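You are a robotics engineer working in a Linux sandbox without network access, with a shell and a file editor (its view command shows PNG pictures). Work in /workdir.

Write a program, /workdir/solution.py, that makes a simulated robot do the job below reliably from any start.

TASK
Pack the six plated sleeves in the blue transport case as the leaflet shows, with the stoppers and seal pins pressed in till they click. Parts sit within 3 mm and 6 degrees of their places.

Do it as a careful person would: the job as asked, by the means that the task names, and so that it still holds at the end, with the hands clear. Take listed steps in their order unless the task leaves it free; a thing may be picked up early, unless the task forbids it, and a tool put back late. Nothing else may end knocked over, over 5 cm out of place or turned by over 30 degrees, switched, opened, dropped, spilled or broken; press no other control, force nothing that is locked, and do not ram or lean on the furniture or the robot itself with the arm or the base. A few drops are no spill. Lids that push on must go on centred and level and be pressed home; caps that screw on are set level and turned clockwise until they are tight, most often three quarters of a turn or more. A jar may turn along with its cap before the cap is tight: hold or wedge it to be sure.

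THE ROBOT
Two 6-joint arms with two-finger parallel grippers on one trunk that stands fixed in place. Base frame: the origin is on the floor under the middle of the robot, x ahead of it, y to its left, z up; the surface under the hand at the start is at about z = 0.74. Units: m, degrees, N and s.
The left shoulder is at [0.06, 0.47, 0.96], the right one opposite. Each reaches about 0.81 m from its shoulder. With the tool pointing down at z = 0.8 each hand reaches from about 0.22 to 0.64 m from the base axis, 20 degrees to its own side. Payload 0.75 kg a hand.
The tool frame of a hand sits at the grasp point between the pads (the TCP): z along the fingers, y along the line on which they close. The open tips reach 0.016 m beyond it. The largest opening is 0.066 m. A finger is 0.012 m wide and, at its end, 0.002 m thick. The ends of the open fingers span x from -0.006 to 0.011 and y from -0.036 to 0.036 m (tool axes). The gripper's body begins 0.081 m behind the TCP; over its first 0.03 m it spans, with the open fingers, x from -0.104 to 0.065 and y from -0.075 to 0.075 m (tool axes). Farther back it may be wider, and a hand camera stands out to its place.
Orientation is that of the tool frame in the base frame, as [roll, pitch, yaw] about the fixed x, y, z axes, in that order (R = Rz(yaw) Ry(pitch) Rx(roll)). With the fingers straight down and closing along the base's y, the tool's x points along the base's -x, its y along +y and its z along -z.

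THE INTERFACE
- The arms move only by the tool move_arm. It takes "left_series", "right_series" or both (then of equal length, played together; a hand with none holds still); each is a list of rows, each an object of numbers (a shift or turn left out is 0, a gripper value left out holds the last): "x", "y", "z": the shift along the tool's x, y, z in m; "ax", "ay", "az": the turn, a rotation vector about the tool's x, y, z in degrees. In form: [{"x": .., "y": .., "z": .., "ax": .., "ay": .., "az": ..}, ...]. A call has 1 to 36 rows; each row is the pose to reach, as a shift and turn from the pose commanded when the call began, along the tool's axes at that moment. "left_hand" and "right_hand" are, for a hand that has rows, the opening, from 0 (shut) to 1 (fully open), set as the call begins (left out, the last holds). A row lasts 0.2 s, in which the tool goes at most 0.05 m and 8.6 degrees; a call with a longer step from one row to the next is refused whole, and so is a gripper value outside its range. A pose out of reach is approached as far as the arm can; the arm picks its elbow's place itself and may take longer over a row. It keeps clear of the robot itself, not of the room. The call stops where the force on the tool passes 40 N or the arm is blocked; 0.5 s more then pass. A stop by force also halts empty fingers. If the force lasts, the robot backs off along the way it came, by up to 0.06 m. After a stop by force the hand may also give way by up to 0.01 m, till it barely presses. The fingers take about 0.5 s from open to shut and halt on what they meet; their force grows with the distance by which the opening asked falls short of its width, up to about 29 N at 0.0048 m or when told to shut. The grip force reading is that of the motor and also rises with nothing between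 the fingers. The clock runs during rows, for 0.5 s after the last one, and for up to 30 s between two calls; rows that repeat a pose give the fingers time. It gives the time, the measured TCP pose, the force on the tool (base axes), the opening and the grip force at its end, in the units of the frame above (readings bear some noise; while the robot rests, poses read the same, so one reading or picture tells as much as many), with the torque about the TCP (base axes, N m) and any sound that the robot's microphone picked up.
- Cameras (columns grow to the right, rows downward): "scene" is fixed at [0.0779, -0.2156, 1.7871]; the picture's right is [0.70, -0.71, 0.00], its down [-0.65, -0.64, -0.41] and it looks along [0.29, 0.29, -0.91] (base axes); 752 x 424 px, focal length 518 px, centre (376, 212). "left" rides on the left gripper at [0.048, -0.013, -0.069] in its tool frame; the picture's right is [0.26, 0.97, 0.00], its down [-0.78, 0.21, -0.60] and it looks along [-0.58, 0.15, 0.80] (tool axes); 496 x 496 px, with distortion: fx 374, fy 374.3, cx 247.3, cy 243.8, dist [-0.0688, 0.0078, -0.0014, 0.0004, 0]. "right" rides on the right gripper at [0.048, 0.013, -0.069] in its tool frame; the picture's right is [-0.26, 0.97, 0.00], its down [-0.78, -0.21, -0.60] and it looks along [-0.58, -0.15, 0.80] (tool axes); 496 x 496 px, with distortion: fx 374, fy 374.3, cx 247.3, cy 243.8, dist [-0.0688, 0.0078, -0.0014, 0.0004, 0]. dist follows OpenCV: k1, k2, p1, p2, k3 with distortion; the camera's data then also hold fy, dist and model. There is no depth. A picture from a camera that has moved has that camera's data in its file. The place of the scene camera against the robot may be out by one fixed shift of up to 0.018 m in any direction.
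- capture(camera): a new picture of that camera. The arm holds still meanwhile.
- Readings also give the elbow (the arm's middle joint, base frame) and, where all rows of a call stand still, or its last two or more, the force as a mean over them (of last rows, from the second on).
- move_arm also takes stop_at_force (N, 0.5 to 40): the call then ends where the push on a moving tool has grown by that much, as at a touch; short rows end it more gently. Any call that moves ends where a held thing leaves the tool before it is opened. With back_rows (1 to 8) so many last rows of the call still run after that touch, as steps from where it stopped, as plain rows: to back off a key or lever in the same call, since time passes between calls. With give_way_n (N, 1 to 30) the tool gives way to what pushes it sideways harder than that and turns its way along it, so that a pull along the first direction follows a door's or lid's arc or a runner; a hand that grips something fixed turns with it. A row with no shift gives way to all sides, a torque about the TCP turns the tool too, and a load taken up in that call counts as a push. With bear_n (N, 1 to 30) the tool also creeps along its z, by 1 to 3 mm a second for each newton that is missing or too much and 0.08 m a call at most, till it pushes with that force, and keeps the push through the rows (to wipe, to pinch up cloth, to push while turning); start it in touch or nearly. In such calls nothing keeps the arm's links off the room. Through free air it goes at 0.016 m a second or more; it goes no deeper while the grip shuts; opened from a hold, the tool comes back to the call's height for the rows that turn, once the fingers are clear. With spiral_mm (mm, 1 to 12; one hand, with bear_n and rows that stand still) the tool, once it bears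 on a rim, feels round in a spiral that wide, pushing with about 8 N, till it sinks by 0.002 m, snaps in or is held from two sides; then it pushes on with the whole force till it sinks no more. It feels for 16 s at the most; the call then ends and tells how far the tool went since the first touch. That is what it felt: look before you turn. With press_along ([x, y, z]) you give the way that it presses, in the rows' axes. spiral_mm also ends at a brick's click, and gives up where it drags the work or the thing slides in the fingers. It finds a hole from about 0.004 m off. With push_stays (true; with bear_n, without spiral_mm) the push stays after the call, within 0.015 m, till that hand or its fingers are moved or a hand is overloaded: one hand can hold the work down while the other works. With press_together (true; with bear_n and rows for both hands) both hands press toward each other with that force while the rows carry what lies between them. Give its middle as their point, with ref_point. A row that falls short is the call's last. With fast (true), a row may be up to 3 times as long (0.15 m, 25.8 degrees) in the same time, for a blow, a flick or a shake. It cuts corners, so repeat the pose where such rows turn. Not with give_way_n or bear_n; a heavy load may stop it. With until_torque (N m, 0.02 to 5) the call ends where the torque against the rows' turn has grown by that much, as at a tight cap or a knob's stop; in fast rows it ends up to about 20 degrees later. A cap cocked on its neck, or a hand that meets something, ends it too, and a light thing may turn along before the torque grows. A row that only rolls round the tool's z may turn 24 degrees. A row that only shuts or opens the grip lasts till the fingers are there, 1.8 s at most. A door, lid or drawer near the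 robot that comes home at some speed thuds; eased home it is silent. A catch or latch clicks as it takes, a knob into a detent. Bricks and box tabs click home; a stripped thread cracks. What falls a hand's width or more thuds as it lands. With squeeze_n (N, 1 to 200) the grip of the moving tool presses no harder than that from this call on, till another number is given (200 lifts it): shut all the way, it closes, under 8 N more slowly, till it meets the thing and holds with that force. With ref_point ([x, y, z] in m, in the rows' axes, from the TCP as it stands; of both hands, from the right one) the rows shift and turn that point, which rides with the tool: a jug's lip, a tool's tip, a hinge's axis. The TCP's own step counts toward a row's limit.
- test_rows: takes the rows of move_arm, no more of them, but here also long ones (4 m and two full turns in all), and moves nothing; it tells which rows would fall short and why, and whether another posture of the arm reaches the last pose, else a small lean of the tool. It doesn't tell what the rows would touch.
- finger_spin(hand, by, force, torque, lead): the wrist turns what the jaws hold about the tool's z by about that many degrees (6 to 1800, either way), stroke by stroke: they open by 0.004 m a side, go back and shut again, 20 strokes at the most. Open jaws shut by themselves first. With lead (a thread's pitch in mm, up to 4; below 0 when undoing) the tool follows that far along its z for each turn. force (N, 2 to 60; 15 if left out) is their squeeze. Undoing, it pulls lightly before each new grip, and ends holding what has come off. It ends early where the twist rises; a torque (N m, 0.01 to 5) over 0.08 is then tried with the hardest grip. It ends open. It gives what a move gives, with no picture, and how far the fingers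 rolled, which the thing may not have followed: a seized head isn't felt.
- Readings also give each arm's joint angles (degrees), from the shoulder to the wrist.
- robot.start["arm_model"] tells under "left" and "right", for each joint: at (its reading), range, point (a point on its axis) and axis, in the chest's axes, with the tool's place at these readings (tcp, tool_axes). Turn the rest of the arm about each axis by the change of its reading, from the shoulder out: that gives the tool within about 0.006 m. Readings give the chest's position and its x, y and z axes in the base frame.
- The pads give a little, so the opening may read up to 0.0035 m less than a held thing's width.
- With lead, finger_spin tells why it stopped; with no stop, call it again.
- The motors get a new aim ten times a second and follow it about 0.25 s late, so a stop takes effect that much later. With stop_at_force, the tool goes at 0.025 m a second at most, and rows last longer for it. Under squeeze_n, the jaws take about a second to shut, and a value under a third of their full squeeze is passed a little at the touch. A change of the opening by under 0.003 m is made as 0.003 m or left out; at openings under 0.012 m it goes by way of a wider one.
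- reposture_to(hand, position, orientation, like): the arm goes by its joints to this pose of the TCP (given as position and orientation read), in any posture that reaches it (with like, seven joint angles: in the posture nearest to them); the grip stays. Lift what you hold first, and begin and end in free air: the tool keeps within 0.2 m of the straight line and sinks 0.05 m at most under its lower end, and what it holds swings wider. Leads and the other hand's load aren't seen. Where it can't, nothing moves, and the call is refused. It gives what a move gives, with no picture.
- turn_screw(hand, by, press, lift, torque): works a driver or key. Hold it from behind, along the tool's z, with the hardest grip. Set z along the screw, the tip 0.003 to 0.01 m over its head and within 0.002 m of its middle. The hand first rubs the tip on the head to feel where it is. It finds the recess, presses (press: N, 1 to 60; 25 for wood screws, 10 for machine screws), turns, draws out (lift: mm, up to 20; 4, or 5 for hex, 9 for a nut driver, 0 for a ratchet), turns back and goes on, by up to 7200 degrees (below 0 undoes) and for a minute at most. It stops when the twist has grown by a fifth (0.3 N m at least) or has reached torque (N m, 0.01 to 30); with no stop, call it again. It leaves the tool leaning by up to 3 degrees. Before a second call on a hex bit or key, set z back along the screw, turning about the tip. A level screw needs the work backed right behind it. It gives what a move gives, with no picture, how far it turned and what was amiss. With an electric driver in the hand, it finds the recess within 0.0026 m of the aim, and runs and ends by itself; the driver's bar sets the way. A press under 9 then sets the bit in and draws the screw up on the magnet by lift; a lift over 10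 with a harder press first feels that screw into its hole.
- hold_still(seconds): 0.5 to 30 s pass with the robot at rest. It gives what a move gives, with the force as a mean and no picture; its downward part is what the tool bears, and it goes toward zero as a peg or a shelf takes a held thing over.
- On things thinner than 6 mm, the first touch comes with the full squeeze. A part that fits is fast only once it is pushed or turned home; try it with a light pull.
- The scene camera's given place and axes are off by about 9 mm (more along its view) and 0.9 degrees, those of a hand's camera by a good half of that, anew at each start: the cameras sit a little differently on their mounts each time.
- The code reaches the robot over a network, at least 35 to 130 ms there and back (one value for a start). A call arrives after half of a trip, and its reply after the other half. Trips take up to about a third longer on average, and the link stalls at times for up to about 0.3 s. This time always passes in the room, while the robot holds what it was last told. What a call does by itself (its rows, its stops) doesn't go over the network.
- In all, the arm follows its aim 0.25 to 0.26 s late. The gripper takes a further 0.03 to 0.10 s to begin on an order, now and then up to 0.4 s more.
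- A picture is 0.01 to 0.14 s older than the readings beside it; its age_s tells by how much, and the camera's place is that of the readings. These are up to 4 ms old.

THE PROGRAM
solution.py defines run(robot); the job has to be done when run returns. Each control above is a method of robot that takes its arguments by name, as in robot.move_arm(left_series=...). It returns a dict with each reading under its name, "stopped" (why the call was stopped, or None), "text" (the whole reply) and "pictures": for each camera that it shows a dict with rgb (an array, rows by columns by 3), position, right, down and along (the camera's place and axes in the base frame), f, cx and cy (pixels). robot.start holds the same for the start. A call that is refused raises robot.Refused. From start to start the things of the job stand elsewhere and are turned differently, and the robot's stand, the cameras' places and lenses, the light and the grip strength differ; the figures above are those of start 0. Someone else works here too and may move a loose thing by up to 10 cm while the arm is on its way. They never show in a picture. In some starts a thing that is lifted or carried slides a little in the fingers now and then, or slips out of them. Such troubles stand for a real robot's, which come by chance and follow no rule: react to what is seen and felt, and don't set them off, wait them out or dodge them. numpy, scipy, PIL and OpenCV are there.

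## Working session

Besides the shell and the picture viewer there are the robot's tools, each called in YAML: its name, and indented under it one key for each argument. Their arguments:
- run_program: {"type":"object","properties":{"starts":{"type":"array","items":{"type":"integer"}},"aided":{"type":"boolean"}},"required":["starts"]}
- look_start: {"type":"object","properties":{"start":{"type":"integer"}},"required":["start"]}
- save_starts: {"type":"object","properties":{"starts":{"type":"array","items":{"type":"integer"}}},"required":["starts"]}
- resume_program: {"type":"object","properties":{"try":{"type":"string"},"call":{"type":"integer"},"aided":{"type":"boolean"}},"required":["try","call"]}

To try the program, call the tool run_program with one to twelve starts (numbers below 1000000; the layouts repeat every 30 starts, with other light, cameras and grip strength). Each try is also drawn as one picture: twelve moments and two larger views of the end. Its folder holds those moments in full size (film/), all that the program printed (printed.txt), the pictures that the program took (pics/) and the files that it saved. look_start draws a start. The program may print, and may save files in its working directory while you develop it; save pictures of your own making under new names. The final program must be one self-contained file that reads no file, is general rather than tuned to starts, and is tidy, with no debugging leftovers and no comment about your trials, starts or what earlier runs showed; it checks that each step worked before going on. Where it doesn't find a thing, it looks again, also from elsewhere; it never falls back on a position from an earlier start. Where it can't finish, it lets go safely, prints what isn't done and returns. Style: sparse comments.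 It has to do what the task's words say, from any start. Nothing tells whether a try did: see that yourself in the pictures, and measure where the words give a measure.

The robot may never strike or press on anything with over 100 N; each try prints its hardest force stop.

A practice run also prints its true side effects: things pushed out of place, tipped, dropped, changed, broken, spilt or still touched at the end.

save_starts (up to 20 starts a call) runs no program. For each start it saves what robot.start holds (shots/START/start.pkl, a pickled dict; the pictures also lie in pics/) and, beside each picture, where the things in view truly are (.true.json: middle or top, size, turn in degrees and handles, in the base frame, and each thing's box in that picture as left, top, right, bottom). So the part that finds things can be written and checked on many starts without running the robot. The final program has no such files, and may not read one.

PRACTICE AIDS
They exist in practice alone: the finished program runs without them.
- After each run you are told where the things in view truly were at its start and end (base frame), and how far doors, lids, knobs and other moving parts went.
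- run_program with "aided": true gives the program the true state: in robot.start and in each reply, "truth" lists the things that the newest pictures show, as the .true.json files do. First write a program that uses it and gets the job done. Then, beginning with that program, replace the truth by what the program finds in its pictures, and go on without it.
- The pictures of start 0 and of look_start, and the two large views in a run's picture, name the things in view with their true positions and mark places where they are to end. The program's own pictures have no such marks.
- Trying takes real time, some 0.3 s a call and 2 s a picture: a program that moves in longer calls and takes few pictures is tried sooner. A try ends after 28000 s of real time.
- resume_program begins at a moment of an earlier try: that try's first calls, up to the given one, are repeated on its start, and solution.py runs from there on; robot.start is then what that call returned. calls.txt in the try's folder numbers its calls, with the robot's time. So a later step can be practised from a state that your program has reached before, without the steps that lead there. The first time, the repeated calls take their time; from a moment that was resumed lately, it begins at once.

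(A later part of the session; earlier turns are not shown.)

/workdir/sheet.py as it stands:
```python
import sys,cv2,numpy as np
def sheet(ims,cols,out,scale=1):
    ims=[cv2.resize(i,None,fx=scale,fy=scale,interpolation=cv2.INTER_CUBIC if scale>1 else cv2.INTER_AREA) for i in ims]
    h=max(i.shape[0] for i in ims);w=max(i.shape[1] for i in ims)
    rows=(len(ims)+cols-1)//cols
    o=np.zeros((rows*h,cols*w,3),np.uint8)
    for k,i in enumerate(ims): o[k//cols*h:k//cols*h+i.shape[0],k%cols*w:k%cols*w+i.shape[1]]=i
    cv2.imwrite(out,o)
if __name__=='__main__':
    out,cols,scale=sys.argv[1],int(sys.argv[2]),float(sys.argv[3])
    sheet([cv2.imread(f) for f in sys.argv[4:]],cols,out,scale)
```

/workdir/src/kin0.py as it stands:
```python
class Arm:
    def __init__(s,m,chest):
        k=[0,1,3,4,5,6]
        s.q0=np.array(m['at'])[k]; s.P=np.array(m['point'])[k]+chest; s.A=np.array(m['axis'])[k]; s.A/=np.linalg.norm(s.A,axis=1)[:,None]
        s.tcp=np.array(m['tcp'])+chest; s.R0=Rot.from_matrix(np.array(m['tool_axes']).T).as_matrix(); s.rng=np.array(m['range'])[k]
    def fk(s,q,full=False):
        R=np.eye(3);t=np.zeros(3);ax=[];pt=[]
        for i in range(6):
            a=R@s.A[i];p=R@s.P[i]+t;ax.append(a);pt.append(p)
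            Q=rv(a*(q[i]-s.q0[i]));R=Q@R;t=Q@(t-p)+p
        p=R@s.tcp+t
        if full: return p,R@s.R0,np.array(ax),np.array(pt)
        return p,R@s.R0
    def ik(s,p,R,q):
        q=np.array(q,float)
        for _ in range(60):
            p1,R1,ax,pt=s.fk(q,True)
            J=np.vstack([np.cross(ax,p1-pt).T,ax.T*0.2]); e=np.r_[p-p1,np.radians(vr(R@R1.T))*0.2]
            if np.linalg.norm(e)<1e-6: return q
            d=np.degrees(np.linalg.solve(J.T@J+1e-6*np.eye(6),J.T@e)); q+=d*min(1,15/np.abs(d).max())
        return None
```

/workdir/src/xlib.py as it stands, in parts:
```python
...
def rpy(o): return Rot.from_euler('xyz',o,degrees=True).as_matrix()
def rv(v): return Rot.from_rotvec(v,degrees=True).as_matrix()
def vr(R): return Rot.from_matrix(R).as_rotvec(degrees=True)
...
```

View /workdir/v/a.png

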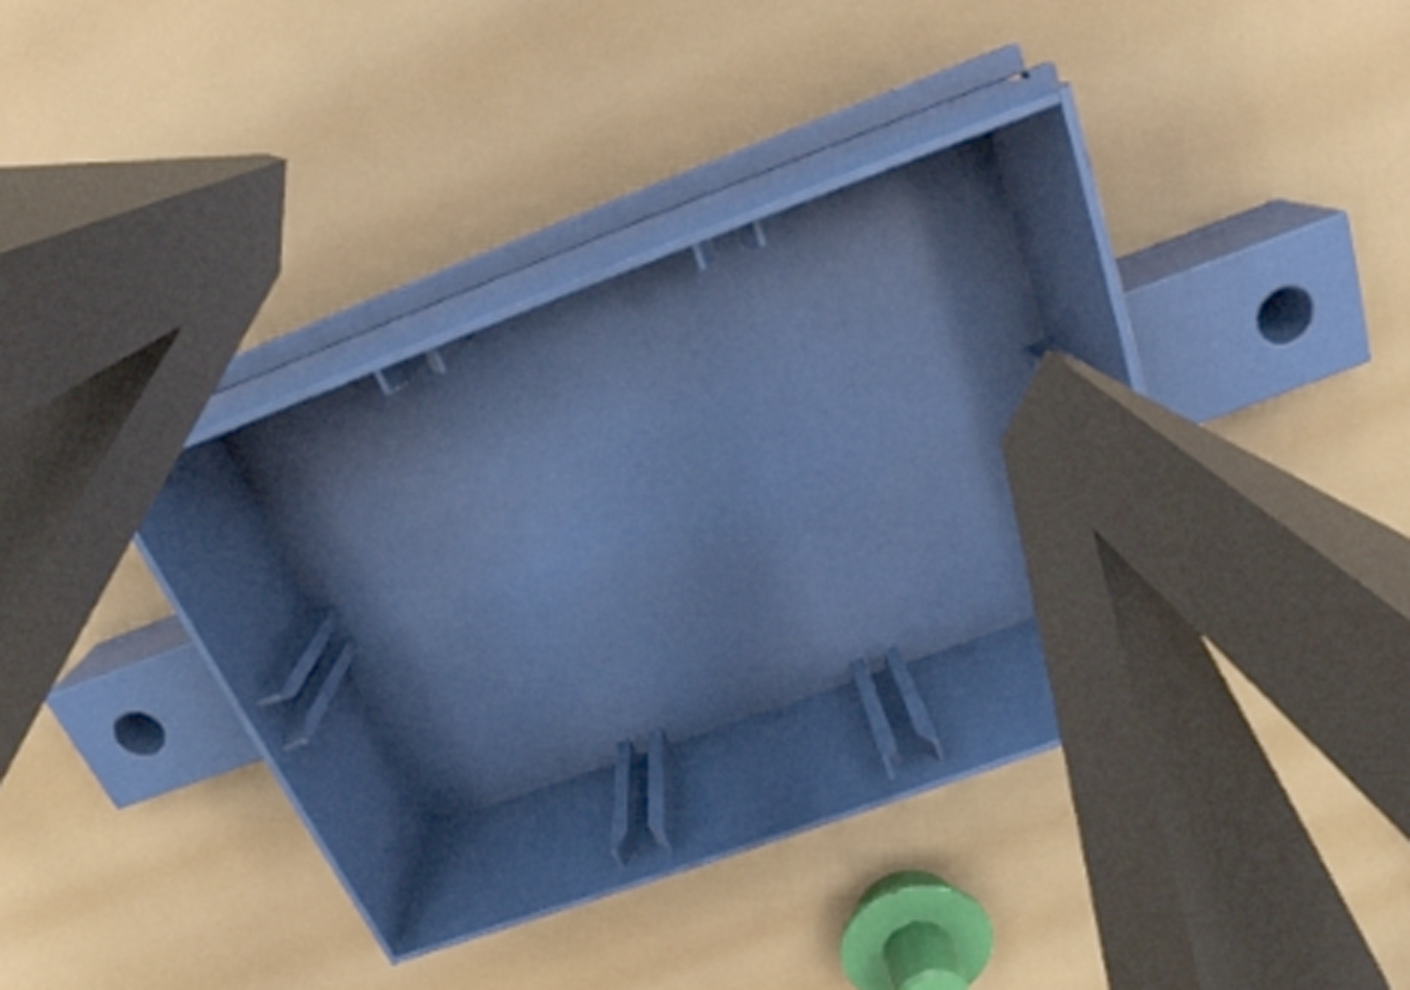

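```bash
cd /workdir; cat > an1.py <<'E'
exec(open('src/xlib.py').read()); exec(open('src/kin0.py').read())
np.set_printoptions(precision=2,suppress=True,linewidth=190)
for ci,(st,h) in enumerate([(11,'left'),(11,'right'),(23,'left'),(23,'right'),(8,'left'),(8,'right')]):
    S=pickle.load(open(f'shots/{st}/start.pkl','rb')); L=pickle.load(open(f'runs/005_start{st}/log.pkl','rb'))
    A=Arm(S['arm_model'][h],np.array([0,0,.96]))
    rows=[];prev=None
    for d in L:
        if 'time_s' not in d: continue
        p,R=d['cmd'][h]
        if prev is not None and np.allclose(prev,p): continue
        prev=p
        qr=np.array(d[h+'_joint angles'])[[0,1,3,4,5,6]]
        qm=A.ik(np.array(d[h+'_position']),rpy(d[h+'_orientation']),qr); qc=A.ik(p,R,qr)
        if qm is None or qc is None: continue
        p1,R1,ax,pt=A.fk(qm,True)
        tau=np.cross(ax,p1-pt)@np.array(d[h+'_ft_force'])+ax@np.array(d[h+'_moment'])
        rows.append((d['tag'],qc,qm,qr,tau))
    print(st,h,'ik-vs-read',np.std([r[2]-r[3] for r in rows],0),np.mean([r[2]-r[3] for r in rows],0))
    qc=np.array([r[1] for r in rows]);qm=np.array([r[2] for r in rows]);tau=np.array([r[4] for r in rows]);sm=np.array([r[0].startswith('small') for r in rows]);rn=np.array([r[0]=='rand' for r in rows])
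    e=qm-qc; dq=np.vstack([np.zeros(6),np.diff(qc,axis=0)])
    for j in range(6):
        u=rn&(dq[:,j]>2);d=rn&(dq[:,j]<-2)
        k=np.polyfit(e[sm,j],tau[sm,j],1)
        print('  j',j,'up %.2f+-%.2f dn %.2f+-%.2f small range %.2f %.2f | tau up %.2f+-%.2f dn %.2f+-%.2f  k %.2f %.2f res %.2f'%(e[u,j].mean(),e[u,j].std(),e[d,j].mean(),e[d,j].std(),e[sm,j].min(),e[sm,j].max(),tau[u,j].mean(),tau[u,j].std(),tau[d,j].mean(),tau[d,j].std(),k[0],k[1],np.std(tau[sm,j]-np.polyval(k,e[sm,j]))))
    if ci==1:
        for a,b in zip(qc[sm]-qc[sm][0],qm[sm]-qc[sm][0]): print(a[[0,1,2,4]],b[[0,1,2,4]],(b-a)[[0,1,2,4]])
E
python3 an1.py
```

```text
11 left ik-vs-read [0.03 0.04 0.06 0.05 0.06 0.05] [-0.   -0.01  0.01 -0.01 -0.02 -0.  ]
  j 0 up -0.00+-0.16 dn 0.05+-0.11 small range -0.30 0.27 | tau up -0.02+-0.42 dn 0.18+-0.46  k 1.02 0.03 res 0.29
  j 1 up -0.52+-0.28 dn 0.96+-0.50 small range -0.35 1.50 | tau up 0.71+-1.22 dn 0.79+-0.87  k 0.14 0.18 res 0.90
  j 2 up -0.18+-0.31 dn 0.45+-0.67 small range -1.13 0.29 | tau up -1.89+-1.70 dn 3.03+-1.30  k 3.24 0.85 res 2.03
  j 3 up -0.15+-0.25 dn 0.00+-0.16 small range -0.28 0.02 | tau up -0.04+-0.10 dn 0.07+-0.13  k -0.13 -0.02 res 0.10
  j 4 up -0.00+-0.35 dn 0.23+-0.29 small range -0.21 1.00 | tau up 1.84+-1.01 dn -0.66+-1.61  k 0.49 -0.62 res 1.50
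  j 5 up -0.08+-0.19 dn 0.23+-0.13 small range -0.30 0.33 | tau up 0.01+-0.03 dn -0.00+-0.04  k -0.02 -0.00 res 0.03
11 right ik-vs-read [0.03 0.04 0.06 0.05 0.06 0.06] [-0.01 -0.   -0.01  0.01  0.   -0.02]
  j 0 up -0.03+-0.13 dn 0.08+-0.21 small range -0.24 0.39 | tau up -0.28+-0.39 dn 0.28+-0.69  k 0.64 -0.02 res 0.28
  j 1 up -0.33+-0.31 dn 1.01+-0.48 small range -0.40 1.63 | tau up 0.92+-0.87 dn 0.52+-0.72  k 0.66 -0.01 res 1.02
  j 2 up -0.60+-0.46 dn 0.41+-0.55 small range -1.12 0.46 | tau up -2.50+-1.15 dn 2.97+-0.93  k 4.02 0.91 res 0.92
  j 3 up -0.25+-0.23 dn 0.16+-0.16 small range -0.20 0.18 | tau up -0.03+-0.10 dn 0.13+-0.16  k 0.42 -0.01 res 0.09
  j 4 up -0.20+-0.40 dn 0.48+-0.37 small range -0.10 0.65 | tau up 1.25+-1.80 dn -0.63+-1.82  k -2.96 0.58 res 0.92
  j 5 up -0.25+-0.27 dn 0.23+-0.27 small range -0.06 0.58 | tau up -0.01+-0.05 dn -0.01+-0.04  k -0.04 0.01 res 0.03
[0. 0. 0. 0.] [ 0.14 -0.32 -0.58  0.39] [ 0.14 -0.32 -0.58  0.39]
[-0.18  0.22 -0.4   0.18] [ 0.02 -0.01 -0.58  0.39] [ 0.2  -0.23 -0.18  0.21]
[-0.37  0.44 -0.8   0.36] [-0.27  0.08 -0.66  0.58] [ 0.1  -0.36  0.14  0.22]
[-0.55  0.66 -1.21  0.54] [-0.35  0.35 -1.01  0.66] [ 0.2  -0.31  0.19  0.11]
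[-0.73  0.88 -1.61  0.73] [-0.53  0.56 -1.48  0.92] [ 0.2  -0.32  0.14  0.19]
[-0.55  0.66 -1.21  0.54] [-0.53  0.58 -1.52  0.94] [ 0.02 -0.08 -0.32  0.39]
[-0.37  0.44 -0.8   0.36] [-0.5   0.57 -1.37  0.7 ] [-0.14  0.13 -0.57  0.34]
[-0.18  0.22 -0.4   0.18] [-0.35  0.57 -1.19  0.62] [-0.16  0.35 -0.79  0.44]
[ 0.  0. -0.  0.] [-0.14  0.61 -0.9   0.59] [-0.14  0.61 -0.9   0.59]
[ 0.18 -0.22  0.39 -0.18] [ 0.    0.57 -0.34  0.26] [-0.18  0.79 -0.73  0.44]
[ 0.37 -0.43  0.79 -0.35] [ 0.15  0.58 -0.07  0.19] [-0.22  1.01 -0.86  0.54]
[ 0.56 -0.64  1.17 -0.53] [0.41 0.56 0.06 0.09] [-0.15  1.2  -1.12  0.61]
[ 0.75 -0.86  1.56 -0.7 ] [ 0.57  0.58  0.66 -0.14] [-0.18  1.43 -0.9   0.56]
[ 0.46 -0.54  0.98 -0.44] [ 0.57  0.48  0.8  -0.29] [ 0.11  1.02 -0.18  0.15]
[ 0.18 -0.22  0.39 -0.18] [ 0.46  0.51  0.72 -0.13] [0.28 0.72 0.33 0.05]
[ 0.34  0.05 -0.09  0.04] [0.44 0.46 0.37 0.07] [0.11 0.41 0.46 0.02]
[ 0.49  0.31 -0.57  0.26] [ 0.41  0.5  -0.28  0.39] [-0.07  0.18  0.29  0.12]
[ 0.64  0.58 -1.07  0.49] [ 0.53  0.49 -0.79  0.6 ] [-0.1  -0.09  0.27  0.11]
[ 0.78  0.85 -1.56  0.71] [ 0.57  0.46 -1.09  0.64] [-0.21 -0.4   0.46 -0.07]
[ 0.93  1.12 -2.06  0.94] [ 0.69  0.87 -2.03  1.16] [-0.24 -0.25  0.03  0.22]
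[ 0.78  0.85 -1.56  0.71] [ 0.8   0.89 -2.06  1.17] [ 0.02  0.04 -0.5   0.46]
[ 0.64  0.58 -1.07  0.49] [ 0.79  0.85 -1.84  0.99] [ 0.16  0.27 -0.78  0.51]
[ 0.49  0.31 -0.57  0.26] [ 0.77  0.85 -1.34  0.79] [ 0.29  0.53 -0.76  0.53]
[ 0.34  0.05 -0.09  0.04] [ 0.68  0.86 -0.85  0.69] [ 0.35  0.81 -0.76  0.65]
[ 0.18 -0.22  0.39 -0.18] [ 0.57  0.84 -0.39  0.36] [ 0.39  1.05 -0.79  0.53]
[ 0.03 -0.48  0.87 -0.39] [ 0.33  0.82 -0.15  0.12] [ 0.29  1.3  -1.02  0.52]
[-0.12 -0.74  1.35 -0.61] [ 0.27  0.75  0.57 -0.21] [ 0.39  1.49 -0.78  0.4 ]
[-0.27 -1.    1.82 -0.82] [ 0.05  0.63  0.87 -0.4 ] [ 0.32  1.63 -0.96  0.43]
[-0.04 -0.61  1.11 -0.5 ] [ 0.04  0.56  0.97 -0.43] [ 0.08  1.17 -0.14  0.07]
[ 0.18 -0.22  0.39 -0.18] [ 0.06  0.51  0.67 -0.18] [-0.13  0.73  0.27  0.  ]
[ 0.18 -0.4   0.3   0.1 ] [0.11 0.52 0.25 0.23] [-0.08  0.93 -0.06  0.13]
[ 0.18 -0.59  0.21  0.39] [0.09 0.5  0.25 0.55] [-0.09  1.09  0.05  0.17]
[ 0.18 -0.78  0.11  0.67] [0.07 0.53 0.03 0.94] [-0.11  1.31 -0.07  0.27]
[ 0.18 -0.96  0.01  0.95] [0.1  0.38 0.01 1.01] [-0.09  1.34  0.    0.05]
[ 0.18 -1.14 -0.1   1.24] [0.11 0.04 0.01 1.25] [-0.08  1.19  0.11  0.01]
[ 0.18 -0.96  0.01  0.95] [ 0.12 -0.02  0.08  1.14] [-0.07  0.94  0.07  0.19]
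[ 0.18 -0.78  0.11  0.67] [ 0.12 -0.01  0.03  1.08] [-0.06  0.77 -0.08  0.41]
[ 0.18 -0.59  0.21  0.39] [ 0.11  0.05 -0.06  0.91] [-0.07  0.65 -0.27  0.52]
[ 0.18 -0.4   0.3   0.1 ] [ 0.12  0.02 -0.04  0.62] [-0.07  0.42 -0.34  0.52]
[ 0.18 -0.22  0.39 -0.18] [ 0.12  0.01 -0.    0.29] [-0.07  0.23 -0.4   0.47]
[ 0.18 -0.03  0.49 -0.46] [ 0.13  0.03 -0.04  0.01] [-0.06  0.06 -0.52  0.46]
[ 0.18  0.17  0.57 -0.74] [ 0.14  0.04  0.06 -0.3 ] [-0.05 -0.12 -0.51  0.43]
[ 0.18  0.36  0.66 -1.01] [ 0.16 -0.02  0.35 -0.74] [-0.02 -0.37 -0.3   0.28]
[ 0.18  0.07  0.53 -0.6 ] [ 0.15  0.01  0.32 -0.62] [-0.03 -0.06 -0.21 -0.03]
[ 0.18 -0.22  0.39 -0.18] [ 0.14  0.08  0.29 -0.27] [-0.05  0.3  -0.1  -0.1 ]
23 left ik-vs-read [0.03 0.04 0.06 0.05 0.05 0.05] [-0.    0.01 -0.02 -0.    0.02 -0.01]
  j 0 up 0.04+-0.09 dn 0.04+-0.10 small range -0.23 0.29 | tau up -0.04+-0.48 dn 0.09+-0.41  k 0.56 -0.03 res 0.31
  j 1 up -0.20+-0.26 dn 1.21+-0.62 small range -0.26 1.82 | tau up 0.35+-0.92 dn 0.70+-0.49  k 0.37 -0.04 res 1.01
  j 2 up -0.29+-0.44 dn 0.02+-0.47 small range -1.29 0.08 | tau up -1.50+-2.02 dn 2.23+-1.51  k 5.28 2.83 res 0.76
  j 3 up -0.38+-0.29 dn -0.16+-0.07 small range -0.54 -0.20 | tau up -0.07+-0.12 dn 0.04+-0.11  k -0.01 -0.02 res 0.09
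  j 4 up 0.17+-0.32 dn 0.31+-0.18 small range 0.37 1.06 | tau up 1.44+-1.32 dn -0.76+-1.81  k -4.94 3.06 res 1.01
  j 5 up -0.14+-0.24 dn 0.26+-0.17 small range -0.01 0.57 | tau up -0.01+-0.03 dn 0.00+-0.04  k -0.05 0.01 res 0.03
23 right ik-vs-read [0.04 0.04 0.06 0.05 0.06 0.06] [-0.   -0.02  0.01 -0.01  0.01 -0.  ]
  j 0 up 0.02+-0.14 dn 0.03+-0.11 small range -0.27 0.19 | tau up 0.07+-0.30 dn 0.06+-0.50  k 0.89 0.06 res 0.23
  j 1 up -0.58+-0.21 dn 0.90+-0.29 small range -0.44 1.30 | tau up 0.72+-0.88 dn 0.35+-0.50  k 0.71 0.23 res 0.97
  j 2 up -0.16+-0.21 dn 0.55+-0.32 small range -0.67 0.52 | tau up -2.64+-0.71 dn 2.82+-1.01  k 4.87 0.53 res 0.91
  j 3 up -0.25+-0.25 dn -0.02+-0.15 small range -0.07 0.29 | tau up -0.04+-0.10 dn 0.10+-0.17  k 0.22 -0.00 res 0.07
  j 4 up -0.23+-0.20 dn 0.06+-0.14 small range -0.08 0.55 | tau up 1.54+-1.55 dn -1.10+-1.50  k -3.35 0.67 res 1.01
  j 5 up 0.03+-0.16 dn 0.04+-0.19 small range -0.53 0.36 | tau up -0.02+-0.05 dn 0.00+-0.05  k -0.04 0.00 res 0.03
8 left ik-vs-read [0.03 0.04 0.06 0.04 0.06 0.06] [-0.01  0.01 -0.01 -0.    0.01 -0.02]
  j 0 up 0.00+-0.12 dn -0.08+-0.11 small range -0.23 0.22 | tau up 0.02+-0.29 dn 0.04+-0.39  k -0.17 0.10 res 0.26
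  j 1 up -0.32+-0.19 dn 1.14+-0.52 small range -0.46 1.66 | tau up 0.83+-1.05 dn 0.65+-0.82  k 0.19 0.16 res 0.96
  j 2 up -0.37+-0.37 dn 0.25+-0.41 small range -1.00 0.36 | tau up -1.52+-2.38 dn 3.20+-1.14  k 5.12 1.15 res 0.95
  j 3 up 0.05+-0.19 dn 0.09+-0.18 small range -0.26 0.11 | tau up -0.06+-0.16 dn 0.10+-0.18  k 0.40 0.05 res 0.08
  j 4 up 0.03+-0.23 dn 0.34+-0.28 small range -0.10 0.58 | tau up 1.96+-0.94 dn -0.80+-1.89  k -4.62 0.93 res 1.17
  j 5 up -0.25+-0.10 dn -0.03+-0.20 small range -0.37 0.20 | tau up 0.00+-0.05 dn 0.00+-0.03  k 0.03 0.00 res 0.03
8 right ik-vs-read [0.04 0.04 0.06 0.05 0.06 0.06] [-0.   -0.   -0.   -0.    0.   -0.01]
  j 0 up -0.01+-0.11 dn 0.01+-0.10 small range -0.29 0.20 | tau up 0.05+-0.30 dn -0.13+-0.53  k 0.51 0.02 res 0.27
  j 1 up -0.28+-0.27 dn 1.21+-0.27 small range -0.31 1.43 | tau up 0.52+-0.85 dn 0.51+-0.44  k 0.72 0.04 res 0.87
  j 2 up -0.44+-0.16 dn 0.10+-0.40 small range -0.80 0.29 | tau up -2.29+-0.66 dn 2.41+-0.98  k 5.04 1.39 res 0.76
  j 3 up -0.09+-0.23 dn 0.12+-0.15 small range -0.17 0.24 | tau up -0.04+-0.13 dn 0.07+-0.15  k 0.44 -0.02 res 0.09
  j 4 up -0.01+-0.21 dn 0.48+-0.22 small range 0.08 0.76 | tau up 1.11+-1.44 dn -0.82+-1.45  k -3.88 1.45 res 0.64
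  j 5 up -0.22+-0.14 dn 0.22+-0.15 small range -0.39 0.27 | tau up -0.00+-0.04 dn -0.00+-0.04  k -0.04 -0.01 res 0.04
```

```bash
cd /workdir; cat > src/vis0.py <<'E'
import cv2
from scipy.spatial import ConvexHull
PAD=14
def pose(R=None,p=(0,0,0)):
    T=np.eye(4); T[:3,3]=p
    if R is not None: T[:3,:3]=R
    return T
def inv(T): return pose(T[:3,:3].T,-T[:3,:3].T@T[:3,3])
def app(T,X): return np.asarray(X)@T[:3,:3].T+T[:3,3]
def twist(x): return pose(Rot.from_rotvec(x[3:]).as_matrix(),x[:3])
def untwist(T): return np.r_[T[:3,3],Rot.from_matrix(T[:3,:3]).as_rotvec()]
def box(x0,x1,y0,y1,z0,z1): return np.array([[x,y,z] for x in(x0,x1) for y in(y0,y1) for z in(z0,z1)])
class View:
    def __init__(s,pic):
        rgb=pic['rgb']; s.f=pic['f']; s.fy=pic.get('fy',s.f); s.cx,s.cy=pic['cx'],pic['cy']
        if 'dist' in pic:
            K=np.array([[s.f,0,s.cx],[0,s.fy,s.cy],[0,0,1]]); s.cx+=PAD; s.cy+=PAD
            K2=K.copy(); K2[:2,2]+=PAD
            mx,my=cv2.initUndistortRectifyMap(K,np.array(pic['dist'],float),None,K2,(rgb.shape[1]+2*PAD,rgb.shape[0]+2*PAD),cv2.CV_32FC1)
            s.valid=(mx>1)&(my>1)&(mx<rgb.shape[1]-2)&(my<rgb.shape[0]-2)
            rgb=cv2.remap(rgb,mx,my,cv2.INTER_CUBIC,borderMode=cv2.BORDER_REPLICATE)
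        else: s.valid=np.ones(rgb.shape[:2],bool)
        s.rgb=rgb; s.im=cv2.GaussianBlur(rgb.astype(np.float32),(0,0),0.7); s.h,s.w=rgb.shape[:2]
        s.read=pose(Rot.from_matrix(np.array([pic['right'],pic['down'],pic['along']]).T).as_matrix(),pic['position'])
    def px(s,X): return np.stack([X[...,0]/X[...,2]*s.f+s.cx,X[...,1]/X[...,2]*s.fy+s.cy],-1)
def sample(im,uv): return cv2.remap(im,uv[...,0].astype(np.float32),uv[...,1].astype(np.float32),cv2.INTER_LINEAR,borderMode=cv2.BORDER_REPLICATE)
def outline(v,solids,T,step=4):
    hulls=[];X=[];N=[];own=[];par=[]
    for k,V in enumerate(solids):
        C=app(T,V)
        if C[:,2].min()<0.02: hulls.append(None); continue
        u=v.px(C); i=cv2.convexHull(u.astype(np.float32),returnPoints=False)[:,0]; j=np.roll(i,-1)
        d=u[j]-u[i]; L=np.linalg.norm(d,axis=1)+1e-9; n=np.c_[d[:,1],-d[:,0]]/L[:,None]
        if (n*(u[i]-u[i].mean(0))).sum()<0: n=-n
        hulls.append((n,(n*u[i]).sum(1)))
        cum=np.r_[0,np.cumsum(L)]; t=np.arange(step/2,cum[-1],step); e=np.searchsorted(cum,t)-1; a=(t-cum[e])/L[e]
        X.append(V[i[e]]*(1-a[:,None])+V[j[e]]*a[:,None]); N.append(n[e]); own.append(np.full(len(e),k)); par.append(np.c_[i[e],j[e],a])
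    X,N,own,par=map(np.concatenate,(X,N,own,par)); u=v.px(app(T,X))+N*1.5; keep=np.ones(len(X),bool)
    for k,h in enumerate(hulls):
        if h is not None: keep&=(own==k)|((u@h[0].T-h[1]).max(1)>0)
    return X[keep],N[keep],own[keep],par[keep]
def blueness(c): return (c[...,2]-c[...,0])/(c[...,2]+c[...,0]+12)
def measure(v,u,n,reach,free):
    t=np.arange(-reach-4,reach+4.1); P=u[:,None]+n[:,None]*t[None,:,None]; tg=n[:,::-1]*[1,-1]
    c=sum(sample(v.im,P+k*tg[:,None]) for k in(-1.2,0,1.2))/3
    ok=sample(free.astype(np.float32),P)>0.99
    b=blueness(c); s=np.clip((b-0.0)/0.1,-1,1); cs=np.cumsum(s,1)
    score=(cs[:,3:-4]-np.c_[np.zeros(len(u)),cs[:,:-8]])-(cs[:,7:]-cs[:,3:-4])
    k=np.argmax(score-0.05*np.abs(t[3:-4]),1); r=np.arange(len(u)); good=score[r,k]>5
    idx=k[:,None]+np.arange(8); w=c[r[:,None],idx]; good&=ok[r[:,None],idx].all(1)
    a,z=w[:,:2].mean(1),w[:,-2:].mean(1); d=a-z; d=d-d.mean(1,keepdims=True)*0.7
    f=((w-z[:,None])*d[:,None]).sum(2)/(((a-z)*d).sum(1)[:,None]+1e-6)
    return t[k]+np.clip(f,-.3,1.3).sum(1)-0.5,good
def fit(v,solids,T,free,info=None,reaches=(24,12,6,3,3)):
    T0=T.copy(); info=np.diag([1/.02**2]*3+[1/.1**2]*3) if info is None else info
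    for reach in reaches:
        X,N,own,par=outline(v,solids,T); u=v.px(app(T,X)); off,good=measure(v,u,N,reach,free)
        X,N,own,par=X[good],N[good],own[good],par[good]; m=(N*u[good]).sum(1)+off[good]
        for it in range(5):
            C=app(T,X); r=(N*v.px(C)).sum(1)-m
            g=np.c_[N[:,0]*v.f,N[:,1]*v.fy,-(N[:,0]*v.f*C[:,0]+N[:,1]*v.fy*C[:,1])/C[:,2]]/C[:,2:]@T[:3,:3]
            J=np.c_[g,np.cross(X,g)]; sc=max(reach/4,0.6); w=1/(1+(r/sc)**2)/sc**2*0.2
            H=J.T@(J*w[:,None]); T=T@twist(-np.linalg.solve(H+info,J.T@(w*r)+info@untwist(inv(T0)@T)))
    return T,H,dict(X=X,N=N,m=m,r=r,own=own,par=par,n=len(good))
def draw(v,solids,T,f=None,scale=2):
    im=cv2.resize((255*(v.rgb/255.)**.7).astype(np.uint8)[...,::-1],None,fx=scale,fy=scale,interpolation=cv2.INTER_CUBIC)
    X,N,_,_=outline(v,solids,T,2)
    for p in (v.px(app(T,X))+.5)*scale-.5: cv2.circle(im,tuple(np.round(p).astype(int).tolist()),0,(0,255,255),-1)
    if f is not None:
        for p in (v.px(app(T,f['X']))-f['N']*f['r'][:,None]+.5)*scale-.5: cv2.circle(im,tuple(np.round(p).astype(int).tolist()),1,(0,0,255),-1)
    return im
E
cat > an2.py <<'E'
exec(open('src/xlib.py').read()); exec(open('src/kin0.py').read()); exec(open('src/vis0.py').read())
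from sheet import sheet
from scipy.optimize import least_squares
np.set_printoptions(precision=2,suppress=True,linewidth=190)
names='a b ta tb tz la lb lz0 lz1 gw gz lga lgb'.split()
P0=np.array([69,46.5,67,44.5,34,73,50.5,15,18,12,18,69,46.5])
def case(P):
    a,b,ta,tb,tz,la,lb,lz0,lz1,gw,gz,lga,lgb=P/1000
    return [np.vstack([box(-a,a,-b,b,0,tz),box(-ta,ta,-tb,tb,.04,.04)]),box(-la,la,-lgb,lgb,lz0,lz1),box(-lga,lga,-lb,lb,lz0,lz1),box(-.109,.109,-gw,gw,0,gz)]
def init(v,solids,T,free):
    m=np.zeros((v.h,v.w),np.uint8)
    for V in solids: cv2.fillConvexPoly(m,cv2.convexHull(np.round(v.px(app(T,V))).astype(np.int32)),1)
    b=np.where(free,np.clip(blueness(v.im)/.1,-1,1),0).astype(np.float32)
    s=cv2.matchTemplate(cv2.copyMakeBorder(b[::4,::4],20,20,20,20,cv2.BORDER_CONSTANT,value=0),m[::4,::4].astype(np.float32),cv2.TM_CCORR)
    dy,dx=(np.array(np.unravel_index(s.argmax(),s.shape))-20)*4
    return pose(Rot.from_rotvec([-dy/v.f,dx/v.f,0]).as_matrix())@T
if __name__=='__main__':
  D=[]
  for st in(11,23,8):
    L=pickle.load(open(f'runs/005_start{st}/log.pkl','rb')); S=pickle.load(open(f'shots/{st}/start.pkl','rb'))
    t=[t for t in L[0]['truth'] if t['name']=='transport case'][0]; W=pose(rv([0,0,t['yaw']]),t['centre'][:2]+[.74])
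    for h in('left','right'):
        idx=[i for i,d in enumerate(L) if h in d.get('pictures',{})]
        vs=[View(L[i]['pictures'][h]) for i in idx]
        mx=np.percentile([v.im.max(2) for v in vs[:22]],85,axis=0); free=cv2.erode(((mx>95)&vs[0].valid).astype(np.uint8),np.ones((7,7)))>0
        for i,v in zip(idx,vs):
            T=init(v,case(P0),inv(v.read)@W,free); T,H,f=fit(v,case(P0),T,free)
            D.append(dict(st=st,h=h,v=v,T=T,f=f,free=free,W=W,d=L[i-1],tag=L[i]['tag'],S=S))
  P=P0.astype(float)
  for rnd in range(4):
    Hs=np.eye(len(P))*.3; gs=(P-P0)*.3; sol=case(P); dsol=[case(P+np.eye(len(P))[k]) for k in range(len(P))]
    for d in D:
        if d['tag']!='rand': continue
        v=d['v'];d['T'],H,f=fit(v,sol,d['T'],d['free'],reaches=(4,3)); T=d['T'];d['f']=f
        pts=lambda so:np.array([so[o][int(i)]*(1-a)+so[o][int(j)]*a for o,(i,j,a) in zip(f['own'],f['par'])])
        res=lambda X,T:(f['N']*v.px(app(T,X))).sum(1)-f['m']
        X=pts(sol);r=res(X,T);w=1/(1+(r/.5)**2)
        Jp=np.array([res(pts(s),T)-r for s in dsol]).T; Jt=np.array([res(X,T@twist(e*1e-4))-r for e in np.eye(6)]).T
        Jp=Jp-Jt@np.linalg.solve(Jt.T@(Jt*w[:,None]),Jt.T@(Jp*w[:,None]))
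        Hs+=Jp.T@(Jp*w[:,None]); gs+=Jp.T@(w*r)
    P-=np.linalg.solve(Hs,gs); print(dict(zip(names,P.round(2).tolist())),np.median([np.median(np.abs(d['f']['r'])) for d in D]))
  for d in D: d['T'],d['H'],d['f']=fit(d['v'],case(P),d['T'],d['free'],reaches=(4,3,3))
  sheet([draw(d['v'],case(P),d['T'],d['f'],1) for d in D if d['tag']=='rand'][::22],3,'v/a.png')
  pickle.dump([{k:(x.read if k=='v' else x) for k,x in d.items() if k not in('free',)}|{'S':{k:x for k,x in d['S'].items() if k!='pictures'}} for d in D],open('calib.pkl','wb'))
E
time python3 an2.py
```

```text
{'a': 68.99, 'b': 46.57, 'ta': 67.34, 'tb': 44.65, 'tz': 34.7, 'la': 73.0, 'lb': 50.59, 'lz0': 15.51, 'lz1': 19.12, 'gw': 11.87, 'gz': 19.67, 'lga': 68.96, 'lgb': 46.54} 0.19582166979143523
{'a': 68.96, 'b': 46.55, 'ta': 67.37, 'tb': 44.68, 'tz': 35.01, 'la': 72.97, 'lb': 50.6, 'lz0': 15.73, 'lz1': 19.7, 'gw': 11.81, 'gz': 19.99, 'lga': 68.91, 'lgb': 46.5} 0.1700618342629241
{'a': 68.93, 'b': 46.53, 'ta': 67.4, 'tb': 44.71, 'tz': 35.09, 'la': 72.96, 'lb': 50.61, 'lz0': 15.83, 'lz1': 20.0, 'gw': 11.79, 'gz': 20.09, 'lga': 68.88, 'lgb': 46.47} 0.16757901306932865
{'a': 68.92, 'b': 46.53, 'ta': 67.4, 'tb': 44.71, 'tz': 35.11, 'la': 72.95, 'lb': 50.63, 'lz0': 15.89, 'lz1': 20.14, 'gw': 11.78, 'gz': 20.12, 'lga': 68.86, 'lgb': 46.44} 0.16764044822426882
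real	0m25.341s
user	0m23.701s
sys	0m2.037s
```

View /workdir/v/a.png

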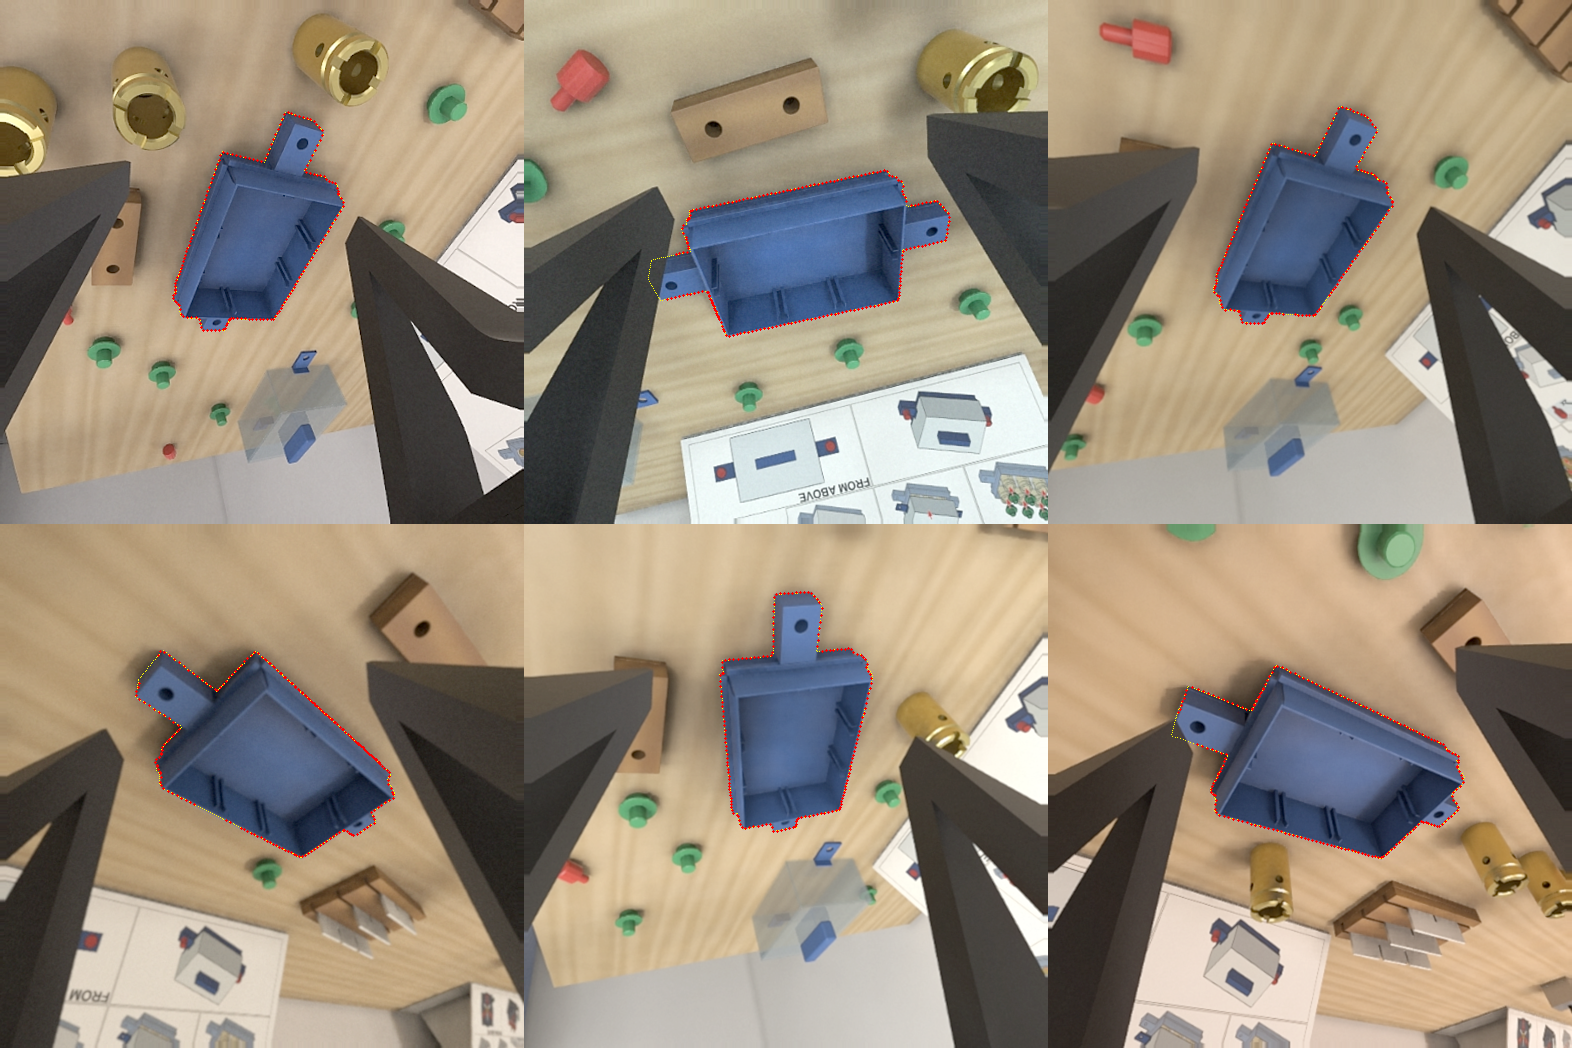

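```bash
cd /workdir; cat > an3.py <<'E'
exec(open('src/xlib.py').read()); exec(open('src/kin0.py').read()); exec(open('src/vis0.py').read())
np.set_printoptions(precision=2,suppress=True,linewidth=190)
D=pickle.load(open('calib.pkl','rb'))
for st in(11,23,8):
  L=pickle.load(open(f'runs/005_start{st}/log.pkl','rb'))
  for h in('left','right'):
    ds=[d for d in D if d['st']==st and d['h']==h and np.median(abs(d['f']['r']))<.35]; A=Arm(ds[0]['S']['arm_model'][h],np.array([0,0,.96]))
    E=[];Q=[];pq=None
    for d in ds:
        Ttool=pose(rpy(d['d'][h+'_orientation']),d['d'][h+'_position']); Tc=d['W']@inv(d['T']); tr=Tc@inv(d['v'])@Ttool
        e=np.r_[(tr[:3,3]-Ttool[:3,3])*1000,vr(tr[:3,:3]@Ttool[:3,:3].T)]
        q=np.array(d['d'][h+'_joint angles'])[[0,1,3,4,5,6]]; d['q']=q; d['e']=e; d['tool']=Ttool
        qc=A.ik(*d['d']['cmd'][h],q); d['lag']=qc-q
        et=np.r_[Ttool[:3,:3].T@e[:3],Ttool[:3,:3].T@e[3:]]
        if st==11 and h=='left': print(d['tag'],q.round(),e,et)
        E.append(np.r_[e,et])
    print(st,h,len(ds),'mean',np.mean(E[:20],0),'\n      sd',np.std(E[:20],0))
E
python3 an3.py
```

```text
rand [ 54.  18.  96. -14.  53. -24.] [ 1.48  9.42 13.54  3.03 -1.98 -2.41] [  7.87   6.1  -13.23  -1.94   2.04   3.32]
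rand [ 62.  24.  88. -10.  61.  17.] [-2.82  8.83 12.17  2.97 -2.44 -2.27] [  6.53   5.08 -12.87  -3.35   0.39   2.93]
rand [48. 44. 57.  8. 80.  1.] [-1.78 10.34 11.16  3.11 -1.78 -2.25] [  8.99   4.34 -11.62  -3.51   1.28   1.98]
rand [ 76.  27.  93. -29.  46.  91.] [-9.51  2.96  9.79  2.51 -2.45 -2.24] [  4.55   0.51 -13.19  -1.35  -1.83   3.49]
rand [ 44.  30.  76.  13.  70. -23.] [-0.85 13.15  7.67  2.9  -1.94 -2.56] [ 10.88   3.58 -10.07  -2.7    2.18   2.59]
rand [ 65.  31.  78. -13.  66.  28.] [-3.9   6.89 12.6   3.01 -2.4  -2.05] [  5.23   4.45 -13.2   -3.43  -0.16   2.68]
rand [ 48.  15. 110.  12.  36. -10.] [-5.82 12.06  6.9   2.99 -1.22 -3.29] [  9.82   2.22 -11.2   -1.6    1.92   3.87]
rand [ 55.  18. 101.  14.  39.  24.] [-8.98  9.87  6.38  2.98 -1.56 -3.11] [ 10.     2.96 -10.48  -2.53   0.82   3.72]
rand [60. 30. 67. -6. 86.  9.] [-1.19  7.5  14.66  3.02 -2.3  -1.65] [  7.2    5.35 -13.86  -3.75   0.76   1.6 ]
rand [ 54.  23.  86. -13.  65. -30.] [ 6.1   8.94 16.08  2.84 -1.13 -2.35] [  9.25   9.73 -13.99  -1.22   2.21   2.91]
rand [ 67.  21.  95. -11.  51.  47.] [-6.16  7.33  9.55  2.84 -2.31 -2.39] [  5.76   3.38 -11.75  -2.77  -0.71   3.3 ]
rand [ 67.  30.  78. -11.  65.  47.] [-5.81  5.97 11.44  2.99 -2.38 -1.97] [  5.14   3.62 -12.68  -3.21  -1.05   2.67]
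rand [53. 28. 88.  9. 47. 19.] [-7.52 10.08  6.82  3.01 -1.81 -2.94] [  9.61   3.35 -10.05  -2.81   0.58   3.57]
rand [ 31.  32.  73.  14.  71. -76.] [ 4.34 11.69  7.52  2.76 -0.97 -2.37] [ 10.27   1.46 -10.22   0.26   2.92   2.36]
rand [ 49.  41.  47.   2. 102. -17.] [-1.15 10.02 10.81  2.6  -2.86 -1.44] [11.29  1.98 -9.35 -3.83  1.34  0.7 ]
rand [ 73.  35.  65. -12.  64.  90.] [-9.29  3.67  9.98  2.54 -2.4  -1.82] [  5.87   2.8  -12.53  -1.43  -2.32   2.84]
rand [ 49.  39.  62. -16.  66. -90.] [ 7.66  2.06 16.4   2.85 -1.02 -1.71] [ 11.53   5.89 -12.82   1.12   2.04   2.59]
rand [  46.   42.   62.   -8.   51. -144.] [ 2.15 -4.42 14.78  3.11 -1.27 -2.1 ] [  9.09   5.53 -11.37   2.1    0.07   3.36]
rand [  37.   38.   64.   11.   48. -169.] [ 8.43 -1.65  7.41  2.79  1.54 -2.42] [10.96  0.04 -2.9   0.89 -3.17  2.27]
rand [  42.   33.   66.   -9.   58. -125.] [ 5.79 -1.38 15.96  3.36 -0.93 -2.04] [ 10.46   5.73 -12.17   2.2    0.88   3.27]
rand [  37.   33.   66.    5.   52. -151.] [ 2.59 -0.96 14.04  3.15 -1.05 -2.24] [  7.82   4.73 -11.01   2.09  -0.23   3.41]
rand [  41.   54.   27.    3.   78. -158.] [ 8.48 -1.6  10.78  2.79  0.43 -1.03] [11.5   0.56 -7.62  2.1  -1.55  1.5 ]
base [53. 38. 77. -1. 54.  2.] [-3.83 10.16  9.79  3.13 -1.9  -2.62] [  7.99   3.5  -11.74  -2.82   1.22   3.29]
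small [53. 38. 77. -1. 54.  2.] [-3.51 10.11 10.04  3.09 -1.81 -2.65] [  7.77   3.71 -11.89  -2.74   1.24   3.29]
small [52. 38. 76. -0. 54.  2.] [-3.8  10.15  9.9   3.12 -1.82 -2.67] [  8.05   3.49 -11.77  -2.77   1.26   3.3 ]
small [52. 39. 76. -0. 54.  2.] [-3.79 10.19  9.83  3.07 -1.82 -2.71] [  8.12   3.54 -11.67  -2.75   1.21   3.33]
small [53. 39. 77. -1. 53.  2.] [-3.45 10.21 10.12  3.07 -1.76 -2.75] [  7.96   3.84 -11.85  -2.73   1.25   3.34]
small [53. 38. 79. -1. 52.  3.] [-3.41 10.2  10.02  3.04 -1.77 -2.83] [  7.99   3.86 -11.72  -2.7    1.22   3.4 ]
small [53. 38. 78. -1. 52.  3.] [-3.5   9.92 10.07  3.06 -1.76 -2.78] [  7.81   3.6  -11.75  -2.72   1.24   3.36]
small [53. 38. 79. -1. 52.  2.] [-3.55 10.08 10.09  3.05 -1.72 -2.83] [  7.99   3.67 -11.78  -2.67   1.26   3.39]
small [52. 38. 81. -1. 51.  2.] [-3.6   9.8  10.06  3.07 -1.75 -2.87] [  7.81   3.45 -11.71  -2.7    1.26   3.44]
small [52. 37. 80. -1. 52.  2.] [-3.76  9.95  9.65  3.05 -1.78 -2.8 ] [  7.95   3.45 -11.45  -2.69   1.22   3.41]
small [53. 37. 78. -1. 52.  2.] [-3.77 10.2   9.79  3.09 -1.79 -2.73] [  8.04   3.58 -11.7   -2.71   1.25   3.36]
small [53. 38. 76. -1. 53.  3.] [-3.46 10.18  9.82  3.12 -1.84 -2.64] [  7.75   3.8  -11.73  -2.77   1.24   3.3 ]
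small [53. 38. 78. -1. 53.  3.] [-3.8  10.31  9.86  3.08 -1.83 -2.74] [  8.21   3.61 -11.73  -2.75   1.22   3.36]
small [53. 38. 78. -1. 53.  3.] [-3.66  9.99  9.67  3.07 -1.82 -2.73] [  7.94   3.52 -11.46  -2.75   1.21   3.34]
small [53. 38. 78. -1. 53.  2.] [-3.73 10.09  9.88  3.06 -1.88 -2.73] [  8.08   3.52 -11.64  -2.8    1.17   3.34]
small [53. 38. 78. -1. 53.  2.] [-3.71 10.03  9.98  3.07 -1.85 -2.72] [  7.99   3.51 -11.74  -2.78   1.2    3.32]
small [53. 38. 78. -1. 53.  2.] [-3.84 10.28  9.88  3.08 -1.81 -2.72] [  8.17   3.56 -11.77  -2.73   1.24   3.35]
small [53. 38. 78. -1. 52.  2.] [-3.91 10.34  9.9   3.12 -1.8  -2.69] [  8.07   3.54 -11.95  -2.7    1.26   3.36]
small [53. 38. 78. -1. 52.  2.] [-3.81 10.06  9.96  3.08 -1.85 -2.72] [  7.9    3.44 -11.85  -2.74   1.21   3.36]
11 left 41 mean [ -1.44   6.67  11.08   2.91  -1.68  -2.27   8.51   3.91 -11.48  -1.64   0.51   2.8 ] 
      sd [5.63 4.81 3.27 0.2  0.94 0.46 2.24 2.17 2.37 1.91 1.6  0.75]
11 right 41 mean [ 7.09 -3.89  0.95  0.06  0.68  2.12 -7.61 -6.78 -1.46 -0.59  0.09 -2.17] 
      sd [3.2  6.43 2.13 0.81 0.84 0.33 3.13 2.14 1.44 0.94 0.66 0.22]
23 left 41 mean [ -3.32   2.49   9.95   0.5   -0.54   1.1    3.76  -1.26 -10.49  -0.71   0.02  -1.1 ] 
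      sd [3.58 1.65 1.98 0.59 1.08 0.28 0.92 1.84 2.36 0.77 0.91 0.44]
23 right 41 mean [-0.7   2.21  0.06 -0.65  0.11 -2.46 -2.98  5.22 -0.25  0.52  0.15  2.56] 
      sd [5.61 2.73 1.72 0.4  1.07 0.24 2.45 1.75 1.42 0.54 0.81 0.29]
8 left 31 mean [ 0.17 -5.71 -0.28 -0.32 -2.15 -3.05 -2.62 -0.34  0.88 -0.45 -1.23  3.31] 
      sd [3.66 1.58 2.13 0.66 1.09 0.37 3.68 5.18 2.24 1.22 1.24 0.35]
8 right 41 mean [ 7.45  0.3  -3.94 -2.24  0.1  -0.23 -7.35 -4.33  4.06  1.57  1.31  0.3 ] 
      sd [1.81 4.29 2.77 0.49 1.08 0.5  1.98 2.34 1.34 0.8  1.28 0.4 ]
```

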